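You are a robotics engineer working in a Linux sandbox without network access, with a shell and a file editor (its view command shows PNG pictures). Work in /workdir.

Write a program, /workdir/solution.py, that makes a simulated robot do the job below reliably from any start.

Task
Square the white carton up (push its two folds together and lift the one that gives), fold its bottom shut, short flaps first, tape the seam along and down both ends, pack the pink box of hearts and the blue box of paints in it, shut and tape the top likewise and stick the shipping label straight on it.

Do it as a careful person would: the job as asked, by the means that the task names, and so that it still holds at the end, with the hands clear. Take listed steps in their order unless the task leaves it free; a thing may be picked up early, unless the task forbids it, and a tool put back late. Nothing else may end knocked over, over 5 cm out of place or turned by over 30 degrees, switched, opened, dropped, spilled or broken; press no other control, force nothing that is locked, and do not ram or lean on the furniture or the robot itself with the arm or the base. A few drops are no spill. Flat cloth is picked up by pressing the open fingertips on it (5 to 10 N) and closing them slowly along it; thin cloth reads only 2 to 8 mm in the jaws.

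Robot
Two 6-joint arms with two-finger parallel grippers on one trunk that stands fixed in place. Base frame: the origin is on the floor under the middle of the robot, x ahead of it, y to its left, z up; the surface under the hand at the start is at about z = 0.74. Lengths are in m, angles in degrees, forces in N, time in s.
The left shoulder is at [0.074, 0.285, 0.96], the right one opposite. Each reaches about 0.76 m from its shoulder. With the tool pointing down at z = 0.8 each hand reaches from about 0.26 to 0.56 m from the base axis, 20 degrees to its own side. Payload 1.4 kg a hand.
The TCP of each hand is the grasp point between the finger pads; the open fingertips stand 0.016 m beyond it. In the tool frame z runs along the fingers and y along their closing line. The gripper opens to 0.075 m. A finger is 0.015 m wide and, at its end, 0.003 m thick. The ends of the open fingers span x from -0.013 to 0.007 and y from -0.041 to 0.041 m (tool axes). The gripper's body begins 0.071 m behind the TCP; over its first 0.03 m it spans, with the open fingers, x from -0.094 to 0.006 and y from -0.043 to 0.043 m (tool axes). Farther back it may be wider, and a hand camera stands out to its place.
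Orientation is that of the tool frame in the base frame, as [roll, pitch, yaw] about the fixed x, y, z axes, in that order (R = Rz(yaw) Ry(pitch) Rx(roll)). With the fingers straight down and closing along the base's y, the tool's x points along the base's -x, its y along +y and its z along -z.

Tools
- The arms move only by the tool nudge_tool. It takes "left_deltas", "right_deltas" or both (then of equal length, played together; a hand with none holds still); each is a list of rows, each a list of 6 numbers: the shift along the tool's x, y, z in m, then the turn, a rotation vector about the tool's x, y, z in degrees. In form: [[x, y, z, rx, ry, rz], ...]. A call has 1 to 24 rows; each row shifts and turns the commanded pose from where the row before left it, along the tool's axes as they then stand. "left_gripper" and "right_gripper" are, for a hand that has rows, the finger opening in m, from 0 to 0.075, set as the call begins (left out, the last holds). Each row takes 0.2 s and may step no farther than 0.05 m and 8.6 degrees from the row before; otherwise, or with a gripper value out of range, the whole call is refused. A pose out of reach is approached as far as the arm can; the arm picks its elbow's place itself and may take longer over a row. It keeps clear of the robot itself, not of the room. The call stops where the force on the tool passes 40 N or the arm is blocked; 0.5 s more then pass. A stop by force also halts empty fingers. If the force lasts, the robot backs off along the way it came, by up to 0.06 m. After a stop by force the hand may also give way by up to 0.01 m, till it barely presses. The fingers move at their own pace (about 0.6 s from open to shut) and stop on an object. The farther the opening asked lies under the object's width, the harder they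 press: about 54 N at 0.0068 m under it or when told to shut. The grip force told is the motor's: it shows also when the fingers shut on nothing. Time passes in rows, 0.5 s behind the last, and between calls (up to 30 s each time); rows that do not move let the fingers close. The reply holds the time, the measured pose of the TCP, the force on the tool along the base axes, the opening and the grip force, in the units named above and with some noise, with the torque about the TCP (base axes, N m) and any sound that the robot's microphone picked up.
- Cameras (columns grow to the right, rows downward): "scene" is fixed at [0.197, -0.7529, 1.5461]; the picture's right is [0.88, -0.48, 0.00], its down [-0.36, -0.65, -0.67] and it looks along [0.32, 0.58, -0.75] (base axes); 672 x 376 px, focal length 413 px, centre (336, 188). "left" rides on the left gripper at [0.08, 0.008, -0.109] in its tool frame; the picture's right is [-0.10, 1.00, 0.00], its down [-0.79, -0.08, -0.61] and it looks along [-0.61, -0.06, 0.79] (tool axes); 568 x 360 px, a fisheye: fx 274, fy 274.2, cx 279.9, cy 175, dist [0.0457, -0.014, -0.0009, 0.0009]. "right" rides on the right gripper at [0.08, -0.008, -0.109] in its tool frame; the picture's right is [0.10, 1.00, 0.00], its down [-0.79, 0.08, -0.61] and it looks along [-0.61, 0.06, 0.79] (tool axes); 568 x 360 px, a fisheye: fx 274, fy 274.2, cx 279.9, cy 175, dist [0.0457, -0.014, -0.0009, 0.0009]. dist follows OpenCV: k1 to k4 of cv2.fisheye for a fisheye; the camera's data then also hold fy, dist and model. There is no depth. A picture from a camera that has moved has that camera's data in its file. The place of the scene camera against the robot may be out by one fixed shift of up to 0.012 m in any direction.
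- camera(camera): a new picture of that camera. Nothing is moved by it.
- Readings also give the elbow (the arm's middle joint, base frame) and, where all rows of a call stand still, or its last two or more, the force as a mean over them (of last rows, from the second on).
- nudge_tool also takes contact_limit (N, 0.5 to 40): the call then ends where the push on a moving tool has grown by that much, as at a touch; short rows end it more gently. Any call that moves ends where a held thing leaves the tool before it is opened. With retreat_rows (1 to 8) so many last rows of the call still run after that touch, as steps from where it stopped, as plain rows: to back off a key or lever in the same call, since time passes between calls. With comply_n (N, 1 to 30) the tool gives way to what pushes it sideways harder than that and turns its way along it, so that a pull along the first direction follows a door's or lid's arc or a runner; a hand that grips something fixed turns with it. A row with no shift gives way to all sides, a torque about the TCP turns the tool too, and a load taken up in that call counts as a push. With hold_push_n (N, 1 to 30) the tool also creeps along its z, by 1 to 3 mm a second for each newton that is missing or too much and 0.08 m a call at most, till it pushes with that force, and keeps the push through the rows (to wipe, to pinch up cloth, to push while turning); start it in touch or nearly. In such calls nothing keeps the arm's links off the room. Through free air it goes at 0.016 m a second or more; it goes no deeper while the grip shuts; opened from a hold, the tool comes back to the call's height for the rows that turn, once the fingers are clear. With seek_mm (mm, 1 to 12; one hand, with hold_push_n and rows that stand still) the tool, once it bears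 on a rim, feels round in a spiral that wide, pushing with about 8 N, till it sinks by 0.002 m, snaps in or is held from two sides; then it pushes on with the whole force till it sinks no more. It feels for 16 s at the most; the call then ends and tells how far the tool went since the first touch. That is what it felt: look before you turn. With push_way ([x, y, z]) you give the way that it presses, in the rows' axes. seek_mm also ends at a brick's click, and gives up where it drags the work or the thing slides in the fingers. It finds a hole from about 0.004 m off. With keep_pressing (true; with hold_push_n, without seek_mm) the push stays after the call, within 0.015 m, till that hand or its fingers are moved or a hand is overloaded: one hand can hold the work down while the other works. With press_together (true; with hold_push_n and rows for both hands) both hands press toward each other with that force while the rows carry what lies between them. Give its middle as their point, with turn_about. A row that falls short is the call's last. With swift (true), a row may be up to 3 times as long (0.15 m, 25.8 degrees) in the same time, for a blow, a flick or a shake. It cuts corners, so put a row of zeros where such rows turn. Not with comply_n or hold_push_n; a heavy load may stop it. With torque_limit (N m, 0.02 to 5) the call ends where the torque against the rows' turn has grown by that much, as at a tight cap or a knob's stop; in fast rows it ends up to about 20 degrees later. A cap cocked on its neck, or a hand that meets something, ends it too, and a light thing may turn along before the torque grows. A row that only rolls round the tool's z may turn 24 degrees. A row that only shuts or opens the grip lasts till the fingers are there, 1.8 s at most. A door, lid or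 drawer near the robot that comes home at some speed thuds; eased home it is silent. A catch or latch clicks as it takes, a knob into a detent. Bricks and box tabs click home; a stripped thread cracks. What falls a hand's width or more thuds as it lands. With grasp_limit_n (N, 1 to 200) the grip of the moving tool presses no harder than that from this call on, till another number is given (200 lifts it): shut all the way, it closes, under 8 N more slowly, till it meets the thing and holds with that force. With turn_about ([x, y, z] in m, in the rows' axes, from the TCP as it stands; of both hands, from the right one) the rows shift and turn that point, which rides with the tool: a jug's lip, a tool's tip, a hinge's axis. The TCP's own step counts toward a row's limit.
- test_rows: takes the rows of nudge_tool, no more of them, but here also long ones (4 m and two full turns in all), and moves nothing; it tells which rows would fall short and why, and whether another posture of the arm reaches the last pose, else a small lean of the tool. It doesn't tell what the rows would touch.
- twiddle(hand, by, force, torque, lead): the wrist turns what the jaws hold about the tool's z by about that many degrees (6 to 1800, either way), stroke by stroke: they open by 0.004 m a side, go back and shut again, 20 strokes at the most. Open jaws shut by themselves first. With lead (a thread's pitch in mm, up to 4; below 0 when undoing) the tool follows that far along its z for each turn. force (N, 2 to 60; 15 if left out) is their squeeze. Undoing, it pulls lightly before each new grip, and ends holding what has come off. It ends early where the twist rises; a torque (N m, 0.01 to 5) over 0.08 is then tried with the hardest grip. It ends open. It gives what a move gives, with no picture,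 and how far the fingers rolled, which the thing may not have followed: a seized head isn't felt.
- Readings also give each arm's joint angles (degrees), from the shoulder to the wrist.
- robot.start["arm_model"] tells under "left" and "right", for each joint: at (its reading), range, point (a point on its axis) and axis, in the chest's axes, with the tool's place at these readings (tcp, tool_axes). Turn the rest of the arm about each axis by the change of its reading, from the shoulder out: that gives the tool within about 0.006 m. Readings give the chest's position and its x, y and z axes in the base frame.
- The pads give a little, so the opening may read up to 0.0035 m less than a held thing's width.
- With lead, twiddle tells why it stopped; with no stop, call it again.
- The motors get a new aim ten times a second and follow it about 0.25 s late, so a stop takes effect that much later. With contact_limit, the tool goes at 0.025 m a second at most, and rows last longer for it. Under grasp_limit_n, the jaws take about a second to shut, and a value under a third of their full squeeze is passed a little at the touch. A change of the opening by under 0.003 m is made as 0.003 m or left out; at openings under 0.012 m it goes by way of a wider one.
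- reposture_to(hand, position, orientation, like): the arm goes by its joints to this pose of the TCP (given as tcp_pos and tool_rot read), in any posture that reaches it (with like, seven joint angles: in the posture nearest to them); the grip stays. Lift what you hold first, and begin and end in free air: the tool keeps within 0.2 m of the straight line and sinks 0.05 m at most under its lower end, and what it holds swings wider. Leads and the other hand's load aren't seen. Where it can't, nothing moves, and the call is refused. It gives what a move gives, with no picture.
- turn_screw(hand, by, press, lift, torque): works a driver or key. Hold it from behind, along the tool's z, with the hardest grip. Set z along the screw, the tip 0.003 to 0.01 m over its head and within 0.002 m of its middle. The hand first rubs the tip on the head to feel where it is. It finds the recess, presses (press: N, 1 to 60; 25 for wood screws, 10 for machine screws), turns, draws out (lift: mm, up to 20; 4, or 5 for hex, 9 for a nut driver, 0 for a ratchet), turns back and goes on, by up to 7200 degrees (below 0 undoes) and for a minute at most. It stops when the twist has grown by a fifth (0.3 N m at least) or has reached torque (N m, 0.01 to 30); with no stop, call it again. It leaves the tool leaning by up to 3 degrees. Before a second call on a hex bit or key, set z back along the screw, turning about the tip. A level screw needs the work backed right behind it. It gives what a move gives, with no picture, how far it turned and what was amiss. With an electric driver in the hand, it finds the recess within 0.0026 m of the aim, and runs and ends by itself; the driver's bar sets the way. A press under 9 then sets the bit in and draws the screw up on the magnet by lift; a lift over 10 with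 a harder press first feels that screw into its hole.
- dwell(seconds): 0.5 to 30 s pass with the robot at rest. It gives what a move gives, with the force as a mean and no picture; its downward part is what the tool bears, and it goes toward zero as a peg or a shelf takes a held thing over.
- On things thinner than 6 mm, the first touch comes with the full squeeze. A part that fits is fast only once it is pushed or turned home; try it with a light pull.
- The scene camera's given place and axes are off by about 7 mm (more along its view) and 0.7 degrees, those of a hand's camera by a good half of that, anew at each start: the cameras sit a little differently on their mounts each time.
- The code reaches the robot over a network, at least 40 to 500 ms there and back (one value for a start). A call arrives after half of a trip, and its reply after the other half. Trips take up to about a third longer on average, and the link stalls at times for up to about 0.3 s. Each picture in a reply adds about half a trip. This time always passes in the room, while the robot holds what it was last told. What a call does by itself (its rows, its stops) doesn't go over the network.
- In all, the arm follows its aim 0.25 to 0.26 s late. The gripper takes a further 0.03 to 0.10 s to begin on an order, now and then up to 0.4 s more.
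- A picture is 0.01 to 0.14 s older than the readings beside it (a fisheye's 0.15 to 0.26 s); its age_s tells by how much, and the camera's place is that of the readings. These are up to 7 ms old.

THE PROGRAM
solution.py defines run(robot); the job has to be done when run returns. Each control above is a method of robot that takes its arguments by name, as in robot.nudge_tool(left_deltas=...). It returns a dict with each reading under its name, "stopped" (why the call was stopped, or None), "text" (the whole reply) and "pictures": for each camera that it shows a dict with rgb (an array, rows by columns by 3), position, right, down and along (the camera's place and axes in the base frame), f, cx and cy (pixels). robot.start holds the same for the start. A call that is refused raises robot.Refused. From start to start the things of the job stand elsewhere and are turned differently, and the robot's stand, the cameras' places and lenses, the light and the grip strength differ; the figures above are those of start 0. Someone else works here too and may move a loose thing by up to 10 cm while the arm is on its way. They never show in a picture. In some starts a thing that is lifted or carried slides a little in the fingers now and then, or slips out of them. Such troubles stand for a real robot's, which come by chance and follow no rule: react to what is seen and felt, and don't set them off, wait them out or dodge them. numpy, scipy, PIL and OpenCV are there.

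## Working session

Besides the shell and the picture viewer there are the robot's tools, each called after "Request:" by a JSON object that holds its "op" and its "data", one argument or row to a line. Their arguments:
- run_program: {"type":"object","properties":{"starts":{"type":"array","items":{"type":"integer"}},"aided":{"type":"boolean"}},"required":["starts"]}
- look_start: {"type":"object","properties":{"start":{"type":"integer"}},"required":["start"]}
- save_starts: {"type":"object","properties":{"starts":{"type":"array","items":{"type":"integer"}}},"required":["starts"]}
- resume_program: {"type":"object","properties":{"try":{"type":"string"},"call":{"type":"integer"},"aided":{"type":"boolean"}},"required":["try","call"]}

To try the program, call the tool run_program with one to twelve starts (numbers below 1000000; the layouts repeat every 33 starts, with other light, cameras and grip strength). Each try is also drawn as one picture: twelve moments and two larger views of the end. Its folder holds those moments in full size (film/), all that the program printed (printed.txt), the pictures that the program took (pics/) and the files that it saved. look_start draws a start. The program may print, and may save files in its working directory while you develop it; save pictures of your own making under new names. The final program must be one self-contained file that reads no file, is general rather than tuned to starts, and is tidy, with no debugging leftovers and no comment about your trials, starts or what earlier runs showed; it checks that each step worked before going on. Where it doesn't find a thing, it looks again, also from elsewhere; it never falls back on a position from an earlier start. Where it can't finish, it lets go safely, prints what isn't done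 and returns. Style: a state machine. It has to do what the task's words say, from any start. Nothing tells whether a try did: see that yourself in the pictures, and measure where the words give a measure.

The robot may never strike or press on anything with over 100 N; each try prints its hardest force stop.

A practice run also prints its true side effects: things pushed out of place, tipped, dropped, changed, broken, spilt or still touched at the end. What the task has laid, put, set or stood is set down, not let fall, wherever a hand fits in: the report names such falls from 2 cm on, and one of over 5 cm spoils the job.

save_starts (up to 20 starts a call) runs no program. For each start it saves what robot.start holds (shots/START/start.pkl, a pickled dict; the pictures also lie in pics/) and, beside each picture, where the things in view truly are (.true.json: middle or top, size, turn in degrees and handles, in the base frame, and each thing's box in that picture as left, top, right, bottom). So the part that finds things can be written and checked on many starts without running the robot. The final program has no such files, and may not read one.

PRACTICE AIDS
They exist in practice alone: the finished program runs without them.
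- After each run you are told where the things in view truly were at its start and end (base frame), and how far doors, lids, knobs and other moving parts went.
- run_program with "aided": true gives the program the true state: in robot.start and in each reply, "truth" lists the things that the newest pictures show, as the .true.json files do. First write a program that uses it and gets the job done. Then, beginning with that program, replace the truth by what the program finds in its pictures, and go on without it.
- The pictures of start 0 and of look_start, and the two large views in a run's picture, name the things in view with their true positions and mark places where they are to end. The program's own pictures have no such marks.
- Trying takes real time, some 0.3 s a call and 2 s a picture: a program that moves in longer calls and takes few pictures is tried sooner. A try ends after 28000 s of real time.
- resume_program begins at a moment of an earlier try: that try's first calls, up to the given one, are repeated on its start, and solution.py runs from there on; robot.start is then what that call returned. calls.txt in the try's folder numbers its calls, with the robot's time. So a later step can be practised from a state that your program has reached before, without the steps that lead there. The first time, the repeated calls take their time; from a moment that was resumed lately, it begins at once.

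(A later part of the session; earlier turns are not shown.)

```bash
cd /workdir; grep -n "^class \|    def \|^def " src/j_closing.py
```

```text
5:class Folding:
8:    def __init__(self, scene):
13:    def pad(R, way, gap):
17:    def push_flap(self, arm, hinge, way, R):
22:        def both(angle):
35:    def end_hinges(carton):
41:    def hover(self, carton):
46:    def short_flaps(self, carton):
64:    def straddle(carton, name, roll, gap, inset=0.014, up=0.0, press=0.0):
73:    def long_flaps(self, carton):
80:        def both(*arguments, **options):
101:    def behind_flap(carton, name, angle, out=0.0):
110:    def press_long_flaps(self, carton):
114:        def both(angle, out=0.0, up=0.0):
124:    def clasp(self, carton):
128:        def hold(up, press=0.0):
142:    def unclasp(self):
155:class Taping:
162:    def __init__(self, scene, choice):
170:    def planned(cls, scene):
176:    def leeway(self):
196:    def roller(self, along, up, pitch, push=(0, 0), soft=None):
203:    def roll(self, *arguments, gain=0.5, **options):
208:    def has_slid(self):
216:    def climb(self):
232:    def climb_at_once(self):
242:    def up_right_wall(self):
251:    def break_off(self, along, up):
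257:    def along_seam(self):
264:    def down_left_wall(self):
286:    def cut(self, along):
296:    def lay(self):
```

```bash
cd /workdir; sed -n 120,300p src/j_closing.py
```

```text
        for angles in np.array_split(np.linspace(start, 92, 12), 4):
            rig.move(**in_step(*map(both, angles)), gain=0.3, step=0.015)
        rig.move(**in_step(both(70, 0.006), both(45, 0.012), both(45, 0.05)), free=True)

    def clasp(self, carton):
        """The left fingertips straddle both long flaps and press them shut."""
        rig = self.rig

        def hold(up, press=0.0):
            across = carton.slot.mean() * min(up / 0.06, 1)
            return Aim(carton.at(-0.024, across, up), tool(carton.state[2], 45), force=-press * Z)

        rig.travel(right=rest('right').by(-0.1 * Y))
        rig.travel(left=hold(0.095), jaws={'left': OPEN})
        rig.move(left=hold(0.07), times=2)
        rig.move(left=hold(0.03, 3), gain=0.2)
        for up, press, gap in ((0.02, 6, 0.06), (0.008, 9, 0.044)):
            rig.move(left=hold(up, press), jaws={'left': gap}, gain=0)
        rig.move(left=hold(0.005).pushing(-14 * Z, Z), gain=0, times=2)
        if self.left.point()[2] > carton.rim[2] + 0.02:
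            raise Setback('the long flaps do not go down')

    def unclasp(self):
        self.rig.move(left=self.left.here().by(0.09 * Z), jaws={'left': OPEN}, free=True)


ROLLER_RADIUS, TAPE_DOWN = 0.013, 0.054
ROLLER_AT_WALL = HALF_LENGTH + ROLLER_RADIUS
WRIST_SAG = 6  # degrees by which the wrist's command has to lead, under the gun's weight
MOST_SLIDE = 0.012
LEAST_TAPE = vec(0.034, 0.18, 0.034)
# How far beyond its aim the loaded arm carries the roller across the seam, at the right wall and on the top.
ROLLER_DRIFT = {'bottom up': (-0.002, -0.002), 'upright': (0.007, 0.002)}


class Taping:
    """Runs the gun's roller up the right wall, along the seam and down the left wall of the shut carton.

    The arms cross at the left wall. A choice says how: the slant of the grip, the gun's last pitch,
    and the place (along, across) and turn (bearing, tilt, roll) of the left fingertips that hold the carton down.
    """

    def __init__(self, scene, choice):
        self.rig, self.carton = scene.rig, scene.carton
        self.left, self.right = self.rig.left, self.rig.right
        self.slant, self.pitch = choice[:2]
        self.hold = Aim(self.carton.at(*choice[2:4], 0.003), tool(self.carton.state[2] + choice[4], *choice[5:]))
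        self.grip = gun_grasp(ZERO, self.slant, True).R

    @classmethod
    def planned(cls, scene):
        choice, _ = refine(lambda trial: -cls(scene, trial).leeway(), vec(0, 82, 0.02, -0.03, 30, 26, -60),
                           vec(-12, 76, -0.02, -0.045, -10, 10, -90), vec(18, 85, 0.05, 0.01, 80, 31, 0),
                           scene.rig.random)
        return cls(scene, choice)

    def leeway(self):
        """How well the joints keep in their range and the arms clear of all else; 1 is enough."""
        left, right, wall = self.left, self.right, ROLLER_AT_WALL
        alone = [self.roller(*pose) for pose in ((wall + 0.02, -0.06, -15), (0.06, 0.015, -12), (-0.06, 0.015, 40),
                                                 (-0.14, -0.05, 26))]
        wrist_room = (right.solve(alone[0])[0] - right.offset - LOWER)[3] - WRIST_SAG
        crossed = [self.roller(-0.1, 0.012, self.pitch, (-1, -6)), self.roller(-wall - 0.004, -0.016, self.pitch),
                   self.roller(0.008 - wall, -TAPE_DOWN, self.pitch, (5, -1.5))]
        rights, lefts = ([arm.angles(aim) for aim in aims] for arm, aims in ((right, crossed), (left, [self.hold])))
        rights += [right.motor_angles(q, aim) + right.offset for q, aim in zip(rights, crossed)]
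        lefts += [left.motor_angles(lefts[0], self.hold.pushing(-13 * Z)) + left.offset]
        taper = right.as_read(np.array(rights), 0.022)
        gun = np.array([placed(GRIPS['gun'].load.spheres, aim.tcp, aim.R @ self.grip.T) for aim in crossed])
        terms = vec(right.margin(*alone, *crossed) / 4, wrist_room / 4, left.margin(self.hold) / 4,
                    (sphere_gap(left.as_read(np.array(lefts), 0)[:, None], taper).min() + 0.004) / 0.012,
                    sphere_gap(left.spheres(lefts[0], 0), gun).min() / 0.012,
                    (self.rig.room(taper, ['carton', 'gun']).min() + 0.022) / 0.012,
                    (self.rig.room(gun, ['carton', 'gun']).min() + 0.005) / 0.008)
        return -np.log(np.exp(-2 * terms).sum()) / 2

    def roller(self, along, up, pitch, push=(0, 0), soft=None):
        """The roller's middle by the carton's rim. The gun points down, pitched toward the right."""
        u, drift = self.carton.u, np.interp(pitch, (-15, 5), ROLLER_DRIFT[self.carton.stance])
        gun = frame(-self.carton.v, sin(pitch) * u - cos(pitch) * Z)
        return Aim(self.carton.at(along, -drift, up), gun @ self.grip, GUN_ROLLER @ self.grip,
                   push[0] * u + push[1] * Z, soft)

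    def roll(self, *arguments, gain=0.5, **options):
        """Moves the roller slowly; tells where it has got to, along the seam and above the rim."""
        self.rig.move(right=self.roller(*arguments, **options), gain=gain, step=0.008, angle=4)
        return np.array([self.carton.u, Z]) @ (self.right.point(self.right.aim.at) - self.carton.rim)

    def has_slid(self):
        """Whether the gun has slid along its handle, by where the hand's camera sees the edge of the red hub."""
        view, rays = self.rig.look('right'), vec(*map(heading, range(160, 201, 5)))
        points = (GUN_ROLL + 0.025 * Z + (0.037 + vec(-MOST_SLIDE, MOST_SLIDE))[:, None, None] * rays) @ self.grip
        pixels = view.project(self.right.p + points @ self.right.R.T)
        inside, outside = view.sample(likeness(view, 'red'), pixels).mean(1)
        return inside - outside < 0.4

    def climb(self):
        """The roller is already rising as it meets the wall, since rolling back would cut the tape."""
        wall = ROLLER_AT_WALL
        for out, below in ((0.025, 0.014), (0.02, 0.012), (0.012, 0.006)):
            self.roll(wall + out, -TAPE_DOWN - below, -15)
        if self.has_slid():
            raise Setback('the gun has slid in the jaws')
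        self.roll(wall, -TAPE_DOWN + 0.004, -15, (-5, 0), gain=0.2)
        for up in (-0.032, -0.014):
            along, _ = self.roll(wall, up, -15, (-5, 0), self.carton.u, gain=0.3)
        self.roll(along, -0.008, -15, (-1.5, 0), gain=0.3)
        if not any(self.roll(along, 0.018, -15, (0, 1), gain=0.7)[1] > 0.014 for _ in range(4)):
            raise Setback('the roller does not get over the rim')
        self.roll(along - 0.02, 0.018, -15, (-1, 0))
        return along

    def climb_at_once(self):
        """The same in one call, for an arm whose command lapses after each, so that the gun sinks."""
        if self.has_slid():
            raise Setback('the gun has slid in the jaws')
        way = [(0.012, -0.064, 0)] * 2 + [(0, up, -5) for up in np.linspace(-0.052, -0.012, 5)] \
            + [(0, -0.002, -1.5), (0, 0.028, 0), (0, 0.028, 0), (-0.022, 0.022, 0), (-0.022, 0.014, 0)]
        self.rig.move(right=[self.roller(ROLLER_AT_WALL + out, up, -15, (push, 0)) for out, up, push in way],
                      gain=0, step=0.025, still=0)
        return ROLLER_AT_WALL

    def up_right_wall(self):
        self.rig.travel(right=self.roller(ROLLER_AT_WALL + 0.055, -0.01, -15))
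        along = self.climb_at_once() if self.rig.lapsed else self.climb()
        along, up = self.roll(along - 0.025, 0.015, -15, (0, -8), Z, gain=0.3)
        if self.has_slid():
            self.break_off(along, up)
            raise Setback('the gun has slid in the jaws')
        self.roll(0.06, 0.015, -12, (-1.5, -10), Z)

    def break_off(self, along, up):
        """Ends a strip on the top: presses a little more of it on, then draws it back over the blade."""
        self.roll(along - 0.02, up, -15, (-1.5, -7), gain=0)
        self.rig.move(right=[self.roller(along + back, up + lift, -15) for back, lift in ((-0.02, 0.015), (0.06, 0.02))],
                      free=True, step=0.015)

    def along_seam(self):
        here = self.left.here()
        self.rig.move(left=[here.by(0.02 * Z), here.by(0.04 * Z - 0.15 * self.carton.u)], free=True)
        self.rig.travel(left=aside('left'), jaws={'left': 0})
        for along, pitch in ((0.03, -5), (-0.005, 5), (-0.035, 20), (-0.06, 40), (-0.078, 60), (-0.086, self.pitch)):
            self.roll(along, 0.015, pitch, (-1.5, -10 if pitch < 50 else -7), Z)

    def down_left_wall(self):
        rig, hold, pitch, wall, u = self.rig, self.hold, self.pitch, ROLLER_AT_WALL, self.carton.u
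        rig.travel(left=hold.by(0.03 * Z))
        rig.move(left=hold.by(0.012 * Z))
        rig.move(left=hold.pushing(-5 * Z), gain=0)
        rig.move(left=self.left.here().pushing(-2 * u - 13 * Z), gain=0)
        top = (self.right.point(self.right.aim.at) - self.carton.rim)[2]
        for goal in np.arange(-0.094, -0.14, -0.006):
            along, up = self.roll(goal, top, pitch, (-1, -5), gain=0)
            if up < top - 0.005:
                break
        if not any(self.roll(min(along, -wall), -0.016, pitch, (0, -0.5), gain=0.4)[1] < -0.009 for _ in range(4)):
            raise Setback('the roller does not get over the rim')
        for goal, push in ((-0.022, 3), (-0.028, 5), (-0.04, 5), (-0.05, 5), (-TAPE_DOWN, 5)):
            along, up = self.roll(-wall, goal, pitch, (push, -1.5), u, gain=0.3)
            if up > goal + 0.02:
                raise Setback('the roller does not get down the wall')
        self.roll(along, up, pitch, (0, -1), gain=0)
        rig.move(left=hold.by(0.03 * Z), free=True)
        rig.travel(left=aside('left'))
        return along

    def cut(self, along):
        """Pitches the blade against the tape, then takes the gun away."""
        self.rig.heard = ''
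        self.rig.move(right=[self.roller(along - 0.004, -TAPE_DOWN, pitch) for pitch in (60, 45, 30)], free=True)
        for out, up in ((0.02, -0.05), (0.02, 0.06), (0.05, 0.11)):
            if up < 0.1 or 'snap' not in self.rig.heard:
                self.rig.move(right=self.roller(along - out, up, 26), free=True)
        if 'snap' not in self.rig.heard:
            raise Setback('the tape is not cut')

    def lay(self):
        self.up_right_wall()
        self.along_seam()
        self.cut(self.down_left_wall())
```

```bash
cd /workdir; cat src/b_arms.py
```

```text
# ---------------------------------------------------------------- arms

STIFFNESS = np.radians([80, 80, 80, 10, 10, 10])  # N m a degree
FLEX = vec(0.04, 0.04, 0.04, 0.6, 0.6, 0.6)  # degrees a N m that the motors' readings miss
FRICTION = vec(0.3, 0.7, 1.0, 0.9, 0.55, 0.58)  # degrees
TRIM_LIMIT = vec(3, 4.5, 4, 14, 12, 12)
LEAST_COMMAND, MOST_COMMAND = LOWER + vec(1, 1, 16, 1, 1, 1), UPPER - 1
MOST_LEAD = 0.078  # a command much farther ahead of the tool counts as a blocked arm
ASTRAY = 0.05
FORCE_STEP = 1.5  # how much a push may grow in a row
HAND_WEIGHT, HAND_CENTRE = 9.5, vec(-0.04, 0, -0.11)
ARM_GUARD = 0.01
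ELBOW_ROOM = 0.035
PAPER = vec(0.96, 1, 1)  # the colour of the palest things in a balanced picture
SIGHT = vec(-0.37, 0, 0.93)  # the middle of a hand camera's free view, in the tool frame


class Slipped(Setback):
    """What a hand carried has left it, above a known point."""

    def __init__(self, name, point):
        super().__init__(f'the {name} slipped out of the hand')
        self.name, self.point = name, point


@dataclass
class Aim:
    """The tool point `at` is to be at p, with the tool turned R, pushing with `force`.

    Along the direction `soft` the place is left to what the tool touches.
    """
    p: np.ndarray
    R: np.ndarray
    at: np.ndarray = field(default_factory=TIP.copy)
    force: np.ndarray = field(default_factory=ZERO.copy)
    soft: np.ndarray = None

    @property
    def tcp(self):
        return self.p - self.R @ self.at

    def by(self, shift):
        return replace(self, p=self.p + shift)

    def back(self, distance):
        return self.by(-distance * self.R[:, 2])

    def pushing(self, force, soft=None):
        return replace(self, force=force, soft=soft)


@dataclass
class Load:
    """What a hand carries, in the tool frame."""
    name: str
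    weight: float
    centre: np.ndarray
    spheres: np.ndarray


class Arm:
    """One arm: where it truly is, and which commands bring its soft joints to an aim."""

    def __init__(self, name, start):
        self.name, self.side = name, SIDES[name]
        self.offset, self.trim, self.sense, self.at_limit = np.zeros((4, 6))
        self.base = ZERO, np.eye(3)
        self.friction = FRICTION.copy()
        self.load = self.aim = self.way_back = None
        self.adrift = False
        self.read(start)
        self.command, self.aim = self.reading, self.here()
        picture, (p, R) = start['pictures'][name], self.reading
        self.given_mount = R.T @ (picture['position'] - p), R.T @ camera_axes(picture)
        self.mount = self.given_mount

    def read(self, reply):
        turned = Rotation.from_euler('xyz', reply[self.name + '_tool_rot'], degrees=True)
        self.reading = np.array(reply[self.name + '_tcp_pos']), turned.as_matrix()
        self.gap, self.squeeze = reply[self.name + '_finger_gap'], reply[self.name + '_gripper_force']
        self.locate()

    def locate(self):
        self.q = self.true_angles(inverse(self.side, *self.reading)[0])
        self.p, self.R = self.pose(self.q)

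    def pose(self, q):
        p, R = forward(self.side, q)
        return self.base[0] + p @ self.base[1].T, self.base[1] @ R

    def solve(self, aim):
        return inverse(self.side, (aim.tcp - self.base[0]) @ self.base[1], self.base[1].T @ aim.R)

    def true_angles(self, read):
        q = read + self.offset
        return q - FLEX * (self.hand_torque(q) + self.work_torque(q, self.aim))

    def torque(self, q, at, force):
        p, R = forward(self.side, q)
        return force @ jacobian(self.side, q, p + R @ at)[:3]

    def hand_torque(self, q):
        return self.torque(q, HAND_CENTRE, HAND_WEIGHT * Z)

    def work_torque(self, q, aim):
        carrying = self.torque(q, self.load.centre, self.load.weight * Z) if self.load else 0
        return carrying + (self.torque(q, aim.at, aim.force) if aim else 0)

    def point(self, at=TIP):
        return self.p + self.R @ at

    def faces(self, point):
        return unit((point - self.point(self.mount[0])) @ self.R) @ SIGHT > cos(48)

    def leaning(self, p, lean, bearing=0):
        """Fingers down at p, their closing line across a bearing, leant away from the shoulder for reach."""
        return turn(np.cross(unit((p - shoulder(self.side)) * LEVEL), Z), lean) @ tool(bearing, 0)

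    def eased(self, aim, margin=6):
        """The aim leant away from the shoulder just as far as the arm's reach needs."""
        axis = np.cross(unit((aim.p - shoulder(self.side)) * LEVEL), Z)
        return max((replace(aim, R=turn(axis, lean) @ aim.R) for lean in range(0, 45, 2)),
                   key=lambda each: min(self.margin(each), margin))

    def here(self, at=TIP):
        return Aim(self.point(at), self.R, at)

    def posture(self, q):
        return Aim(*self.pose(q), ZERO)

    def angles(self, aim):
        """The posture for an aim. Where the joints' range ends, the place is kept rather than the turn.

        A loaded arm keeps its elbow more bent, as it follows badly when nearly stretched.
        """
        low, high = LOWER + self.offset + vec(2, 2, 31 if self.load else 17, 2, 2, 2), UPPER + self.offset - 2
        q = self.solve(aim)[0]
        if ((low < q) & (q < high)).all():
            return q
        q, weights = np.clip(q, low, high), vec(20, 20, 20, 1, 1, 1)
        for _ in range(5):
            p, R = self.pose(q)
            missing = np.r_[aim.p - p - R @ aim.at, np.radians(R @ turn_between(R, aim.R))]
            slopes = np.vstack([weights[:, None] * jacobian(self.side, q, p + R @ aim.at), 0.1 * np.eye(6)])
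            q = q + np.degrees(lsq_linear(slopes, np.r_[weights * missing, np.zeros(6)],
                                          np.radians([low - q, high - q]), method='bvls').x)
        return q

    def margin(self, *aims):
        """How many degrees the joints stay inside their range at these aims."""
        least = []
        for aim in aims:
            q, margin = self.solve(aim)
            least.append(min(margin + 4, (q - self.offset - LOWER).min(), (UPPER + self.offset - q).min()))
        return min(least)

    def hand(self, gap=None):
        hand = hand_spheres(self.gap if gap is None else gap)
        return np.vstack([hand, self.load.spheres]) if self.load else hand

    def spheres(self, q=None, gap=None):
        return placed(arm_spheres(self.side, self.q if q is None else q, self.hand(gap)), *self.base)

    def as_read(self, q=None, gap=None):
        """The arm's spheres where the robot itself takes them to be, as it keeps the arms apart."""
        return arm_spheres(self.side, (self.q if q is None else q) - self.offset, self.hand(gap))

    def yielded(self, aim, lead=0.0):
        if aim.soft is None:
            return aim
        ahead = (self.point(aim.at) - aim.p) @ aim.soft + lead * np.sign(aim.force @ aim.soft)
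        return aim.by(aim.soft * np.clip(ahead, -0.02, 0.02))

    def between(self, a, b, share, by_joints):
        if by_joints:
            p, R = self.pose(self.angles(a) * (1 - share) + self.angles(b) * share)
            p = p + R @ b.at
        else:
            p, R = (a.tcp + a.R @ b.at) * (1 - share) + b.p * share, a.R @ turn(turn_between(a.R, b.R), share)
        return Aim(p, R, b.at, a.force * (1 - share) + b.force * share)

    def motor_angles(self, q, aim, allowance=0.0):
        """The command under which the arm bears its load and an aim's push at the true angles q."""
        work = self.work_torque(q, aim)
        lead = work / STIFFNESS + allowance
        lead *= MOST_LEAD / max(norm(forward(self.side, q + lead)[0] - forward(self.side, q)[0]), MOST_LEAD)
        q = q - self.offset + FLEX * (work + self.hand_torque(q)) + lead
        return np.clip(q, LEAST_COMMAND, MOST_COMMAND)

    def only_sags(self, rows, stop):
        """A loaded arm that has played all its rows is called blocked when its lag shows too little force."""
        return (self.load and f'row {rows} ({self.name} hand): the arm was blocked' in (stop or '')
                and norm(self.command[0] - self.reading[0]) < MOST_LEAD + 0.01)

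    def commands(self, aims):
        """Joint commands for a way, with an allowance for sag and for friction."""
        resting, self.sense = self.q, np.zeros(6)
        commands = [inverse(self.side, *self.command)[0]]
        for aim in aims:
            q = self.angles(aim)
            if norm(turn_between(self.pose(q)[1], aim.R)) > 16:
                raise Setback(f'the {self.name} hand cannot reach {aim.p.round(2)}')
            moves = np.abs(q - resting) > 0.12
            self.sense, resting = np.where(moves, np.sign(q - resting), self.sense), np.where(moves, q, resting)
            commands.append(self.motor_angles(q, aim, self.trim + self.friction * self.sense))
        self.at_limit = (commands[-1] == LEAST_COMMAND) | (commands[-1] == MOST_COMMAND)
        return commands


def stride(a, b, step, angle):
    """How many rows it takes from pose a to pose b."""
    return max(1, int(np.ceil(max(norm(b[0] - a[0]) / step, norm(turn_between(a[1], b[1])) / angle))))


class Rig:
    """Both arms and the cameras."""

    def __init__(self, robot):
        self.robot = robot
        self.arms = {name: Arm(name, robot.start) for name in SIDES}
        self.left, self.right = self.arms.values()
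        self.scene_pose, self.gains = None, {}
        self.obstacles = {'table': Block(vec(0.7, 0, TABLE - 0.1), vec(1.2, 3, 0.2))}
        self.heard, self.lapsed = '', {}
        self.random = np.random.default_rng(0)

    def other(self, arm):
        return self.left if arm is self.right else self.right

    def call(self, control, **arguments):
        try:
            reply = getattr(self.robot, control)(**arguments)
        except self.robot.Refused as refusal:
            raise Setback(f'{control} was refused: {refusal}')
        for arm in self.arms.values():
            arm.read(reply)
        self.heard += ''.join(line for line in reply['text'].splitlines() if line.startswith('heard'))
        return reply

    def send(self, poses, jaws, **options):
        """Plays commanded poses as rows; tells why they were stopped, if they were."""
        while any(poses.values()):
            arguments = {name + '_gripper': float(np.clip(gap, 0, OPEN)) for name, gap in jaws.items()}
            if self.lapsed:
                poses, arguments['swift'] = self.regained(poses), True
            for name, way in poses.items():
                arm = self.arms[name]
                way = [self.lapsed.pop(name, arm.command)] + way[:24]
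                arguments[name + '_deltas'] = [[*map(float, R.T @ (p2 - p)), *map(float, turn_between(R, R2))]
                                               for (p, R), (p2, R2) in zip(way, way[1:])]
            reply = self.call('nudge_tool', **arguments, **options)
            for name, way in poses.items():
                self.arms[name].command = way[:24][-1]
            if any(self.arms[name].only_sags(len(way[:24]), reply['stopped']) for name, way in poses.items()):
                self.lapsed = {name: arm.reading for name, arm in self.arms.items()}
            elif reply['stopped'] or 'hand out of reach' in reply['text']:
                for arm in map(self.arms.get, SIDES if reply['stopped'] else poses):
                    arm.command, arm.adrift = arm.reading, not reply['stopped']
                return reply['stopped'] or 'a hand fell short of its way'
            poses = {name: way[24:] for name, way in poses.items()}
        return None

    def regained(self, poses):
        """The poses after some that give both hands their lapsed commands back; at once, where a load would sink."""
        count, regained = len(next(iter(poses.values()))), {}
        for name, arm in self.arms.items():
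            now, meant = (inverse(arm.side, *pose)[0] for pose in (self.lapsed.get(name, arm.command), arm.command))
            way = np.linspace(meant if arm.load else now, meant, 6)[1:]
            regained[name] = list(zip(*forward(arm.side, way))) + poses.get(name, [arm.command] * count)
        return regained

    def way_points(self, legs, step, angle, by_joints):
        """Aims at even steps along the legs, equally many for each hand."""
        points = {name: [] for name in legs}
        last = {name: self.arms[name].yielded(self.arms[name].aim) for name in legs}
        for k in range(max(map(len, legs.values()))):
            goal = {name: self.arms[name].yielded(way[min(k, len(way) - 1)], 0.002) for name, way in legs.items()}
            count = max(max(stride((last[name].tcp, last[name].R), (aim.tcp, aim.R), step, angle),
                            int((norm(aim.force) - norm(last[name].force)) / FORCE_STEP)) for name, aim in goal.items())
            for name, aim in goal.items():
                points[name] += [self.arms[name].between(last[name], aim, (i + 1) / count, by_joints)
                                 for i in range(count)]
            last = goal
        return points

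    def poses(self, points, still):
        commands = {name: self.arms[name].commands(aims) for name, aims in points.items()}
        poses = {name: [] for name in points}
        for k in range(len(next(iter(points.values())))):
            count = max(stride(forward(SIDES[name], way[k]), forward(SIDES[name], way[k + 1]), 0.044, 7.8)
                        for name, way in commands.items())
            count = max(count, *(int(np.abs(way[k + 1] - way[k]).max() / 10) + 1 for way in commands.values()))
            for name, way in commands.items():
                poses[name] += zip(*forward(SIDES[name], np.linspace(way[k], way[k + 1], count + 1)[1:]))
        return {name: way + way[-1:] * still for name, way in poses.items()}

    def move(self, left=None, right=None, times=1, gain=0.7, step=0.03, angle=6, still=2, free=False,
             by_joints=False, jaws=None, retries=2):
        """Takes each hand through its aims, then trims its commands by `gain` of what is missing.

        A free move starts untrimmed. `times` repeats the last aim.
        """
        legs = {name: way if isinstance(way, list) else [way] for name, way in zip(SIDES, (left, right)) if way}
        arms = [self.arms[name] for name in legs]
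        for _ in range(times):
            points = self.way_points(legs, step, angle, by_joints)
            before = {arm.name: arm.q for arm in arms}
            for arm in arms:
                arm.trim = arm.trim * (not free)
            poses = self.poses(points, still)
            for arm in arms:
                legs[arm.name] = legs[arm.name][-1:]
                arm.aim = legs[arm.name][0]
            stopped = self.send(poses, jaws or {})
            if stopped:
                return self.after_stop(stopped, retries, gain=gain, step=step, jaws=jaws)
            if free and any(norm(arm.point(arm.aim.at) - arm.aim.p) > ASTRAY for arm in arms):
                return self.after_straying(arms, retries, by_joints=by_joints, jaws=jaws)
            for arm in arms:
                missing = np.where(arm.at_limit, 0, arm.angles(arm.yielded(arm.aim)) - arm.q)
                if not free:
                    arm.trim = np.clip(arm.trim + gain * missing, -TRIM_LIMIT, TRIM_LIMIT)
                elif still >= 3 and not arm.load:
                    lag = np.clip(missing * arm.sense, -0.6, 0.6) * (np.abs(arm.q - before[arm.name]) > 1.5)
                    arm.friction = np.clip(arm.friction + 0.25 * lag, 0.4 * FRICTION, 1.8 * FRICTION)

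    def after_stop(self, reason, retries, **options):
        """A stop drops both hands' commands. Card that springs out of empty jaws, a command that has run too far
        ahead, or the jolt of a touch that was meant, is no reason to end a move."""
        goals, harmless = {name: arm.aim for name, arm in self.arms.items()}, 'held thing' in reason
        for arm in self.arms.values():
            meant, arm.aim = arm.aim.force.any() and 'its limit' in reason, arm.here(arm.aim.at)
            if arm.load and 'held thing' in reason and f'{arm.name} hand' in reason:
                arm.load, lost = None, arm.load
                raise Slipped(lost.name, arm.point(lost.centre))
            if (meant or 'blocked' in reason) and f'{arm.name} hand' in reason:
                goals[arm.name] = replace(goals[arm.name], force=0.8 * goals[arm.name].force)
                arm.trim, retries, harmless = 0.3 * arm.trim, retries - 1, True
        if retries > 0 and harmless:
            return self.move(**goals, **options, retries=retries - 1)
        for arm in self.arms.values():
            arm.trim = np.zeros(6)
        raise Setback(reason)

    def after_straying(self, arms, retries, **options):
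        """A hand that ends far from its aim may have another command than thought."""
        goals = {arm.name: arm.aim for arm in arms}
        for arm in arms:
            self.anchor(arm)
        if retries <= 0:
            raise Setback('a hand does not get to its aim')
        self.move(**goals, **options, free=True, retries=retries - 2)

    def grip(self, limit=200, **gaps):
        stopped = self.send({name: [self.arms[name].command] for name in gaps}, gaps, grasp_limit_n=limit)
        if stopped:
            self.after_stop(stopped, 0)

    def draw_back(self):
        """Draws both hands back from whatever they may touch; empty jaws let go first."""
        for arm in self.arms.values():
            arm.aim, arm.trim = arm.here(), np.zeros(6)
            if arm.adrift:
                self.anchor(arm)
        self.move(self.left.aim, self.right.aim, free=True, still=4,
                  jaws={name: arm.gap + 0.024 for name, arm in self.arms.items()
                        if not arm.load and (arm.gap < 0.012 or arm.squeeze > 2)})
        for arm in self.arms.values():
            if not arm.load and self.room(arm.spheres()) < 0:
                self.step_clear(arm, [arm.aim.back(back) for back in (0.03, 0.06)])
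        for arm in 3 * list(self.arms.values()):
            if self.clearance(arm, arm.q) < ELBOW_ROOM:
                self.step_clear(arm, [arm.here().back(back).by(vec(*shift, up)) for back, up, *shift in
                                      product((0, 0.03), (0.01, 0.04), (-0.015, 0, 0.015), (-0.015, 0, 0.015))])

    def step_clear(self, arm, aims):
        """Takes a hand to that one of some near aims which leaves it the most room, as far as it gets."""
        aims = [aim for aim in aims if arm.margin(aim) > 2]
        if aims:
            room = self.clearance(arm, np.array([arm.angles(aim) for aim in aims]))
            with suppress(Setback):
                self.move(**{arm.name: aims[np.argmax(room)]}, free=True)
            if arm.adrift:
                self.anchor(arm)

    def anchor(self, arm):
        """Makes the commanded pose known again after a row fell short."""
        p, R = arm.reading
        self.call('reposture_to', hand=arm.name, position=p.tolist(),
                  orientation=Rotation.from_matrix(R).as_euler('xyz', degrees=True).tolist())
        arm.command, arm.adrift, arm.aim = (p, R), False, arm.here()
        self.lapsed.pop(arm.name, None)

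    def room(self, spheres, ignore=()):
        """How far an arm's spheres, from the forearm on, are from the robot's body and from the obstacles."""
        lower = spheres[..., 6:, :]
        blocks = ROBOT_BODY + [block for name, block in self.obstacles.items() if name not in ignore]
        return np.min([(block.distance(lower[..., :3]) - lower[..., 3]).min(-1) for block in blocks], 0)

    def clearance(self, arm, q, ignore=(), other_q=None):
        apart = sphere_gap(arm.as_read(q), self.other(arm).as_read(other_q)) - ARM_GUARD
        return np.minimum(apart, self.room(arm.spheres(q), ignore))

    def route(self, arm, goal, ignore):
        """Postures that lead round the obstacles to the goal, and how far the way cuts into them."""
        def judge(vias):
            ends = np.broadcast_to([arm.q, goal], (len(vias), 2, 6))
            corners = np.concatenate([ends[:, :1], vias, ends[:, 1:]], 1)
            way = np.linspace(corners[:, :-1], corners[:, 1:], 8, endpoint=False, axis=2).reshape(len(vias), -1, 6)
            gaps, tcp = self.clearance(arm, way, ignore), forward(arm.side, way)[0]
            wanted = np.minimum(ELBOW_ROOM, (at_ends + 0.25 * norm(tcp[:, :, None] - end_points)).min(-1) - 0.004)
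            lack = np.maximum(wanted - gaps, 0).max(1)
            length = np.abs(np.diff(corners, axis=1)).max(2).sum(1) / 400 + norm(np.diff(tcp, axis=1)).sum(1) / 2
            return lack, 100 * lack + length + bool(arm.load) * tcp[..., 2].mean(1)

        at_ends = self.clearance(arm, np.array([arm.q, goal]), ignore)
        end_points = forward(arm.side, np.array([arm.q, goal]))[0]
        best, spread = np.linspace(arm.q, goal, 4)[1:3], np.full((2, 6), 22.0)
        lack = judge(best[None])[0][0]
        if lack == 0:
            return [], 0
        for _ in range(16 if arm.load else 8):
            noise = self.random.normal(size=(60, 2, 6)) + self.random.normal(size=(60, 1, 6))
            vias = np.clip(best + 0.7 * spread * noise, LOWER + vec(90, 45, 35, 10, 15, 10), UPPER - 10)
            vias[0] = best
            lacks, costs = judge(vias)
            elite = np.argsort(costs)[:8]
            best, lack, spread = vias[elite[0]], lacks[elite[0]], 0.5 * spread + 0.5 * vias[elite].std(0)
        return [arm.posture(q) for q in best], lack

    def travel(self, left=None, right=None, jaws=None, ignore=()):
        """Takes the hands through free air, round the known things and each other."""
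        goals = {name: aim for name, aim in zip(SIDES, (left, right)) if aim}
        options = dict(free=True, by_joints=True, step=0.045, angle=8, still=3)
        for name in goals:
            if self.arms[name].adrift:
                self.anchor(self.arms[name])
        ends = {name: self.arms[name].angles(aim) for name, aim in goals.items()}
        if len(goals) == 2:
            ways = [np.linspace(arm.q, ends[name], 16) for name, arm in self.arms.items()]
            gaps = np.minimum(self.clearance(self.left, ways[0], ignore, ways[1]),
                              self.clearance(self.right, ways[1], ignore, ways[0]))
            if gaps.min() >= min(ELBOW_ROOM, gaps[0], gaps[-1]) - 0.002:
                return self.move(**goals, jaws=jaws, **options)

        def blocked(name):
            arm = self.arms[name]
            return -sphere_gap(arm.as_read(ends[name]), self.other(arm).as_read())

        for name in sorted(goals, key=blocked):
            arm = self.arms[name]
            vias, lack = self.route(arm, ends[name], ignore)
            if lack > ELBOW_ROOM:
                raise Setback(f'the {name} hand has no free way')
            self.move(**{name: vias + [goals[name]]}, jaws={name: jaws[name]} if name in (jaws or {}) else None,
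                      **options)

    def vantage(self, arm, point, views, way=None):
        """A free posture from which a hand's camera sees a point: along a way, or from another side than the views."""
        q = self.random.uniform(LOWER + vec(75, 50, 30, 12, 20, 12), UPPER - vec(100, 40, 35, 12, 20, 12), (40000, 6))
        p, R = arm.pose(q)
        sight = point - p - R @ arm.mount[0]
        ray = unit(sight)
        cost = (6 * norm(np.einsum('ni,nij->nj', ray, R) - SIGHT) + 8 * np.abs(norm(sight) - 0.34)
                + 2 * (np.abs(ray[:, 2] + 0.72) if way is None else 2 * norm(ray - way))
                + np.abs(q - arm.q).max(1) / 200)
        for view in views:
            cost += 0.8 * np.exp(-4 * norm(ray - unit(point - view.position)) ** 2)
        best = np.argsort(cost)[:300]
        room = self.clearance(arm, q[best])
        return arm.posture(q[best[np.argmin(cost[best] + 100 * np.maximum(0.05 - room, 0))]])

    def look(self, camera):
        picture = self.robot.camera(camera=camera)['pictures'][camera]
        view = View(camera, picture, np.vstack([arm.spheres() for arm in self.arms.values()]))
        view.balance(self.gains.get(camera, 1))
        if camera in self.arms:
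            arm = self.arms[camera]
            R = view.axes @ arm.given_mount[1].T
            view.read = inverse(arm.side, view.position - R @ arm.given_mount[0], R)[0]
        self.place(view)
        return view

    def balance(self, views):
        """Learns each camera's colour cast from the palest parts of its pictures, and takes it out."""
        for camera in {view.camera for view in views}:
            own = [view for view in views if view.camera == camera]
            gains = PAPER / np.median([view.palest() for view in own], 0)
            self.gains[camera] = self.gains.get(camera, 1) * gains
            for view in own:
                view.balance(gains)

    def place(self, view):
        """Gives a view its calibrated pose."""
        if view.camera in self.arms:
            arm = self.arms[view.camera]
            view.q = arm.true_angles(view.read)
            p, R = arm.pose(view.q)
            view.position, view.axes = p + R @ arm.mount[0], R @ arm.mount[1]
        elif self.scene_pose:
            view.position, view.axes = self.scene_pose
```

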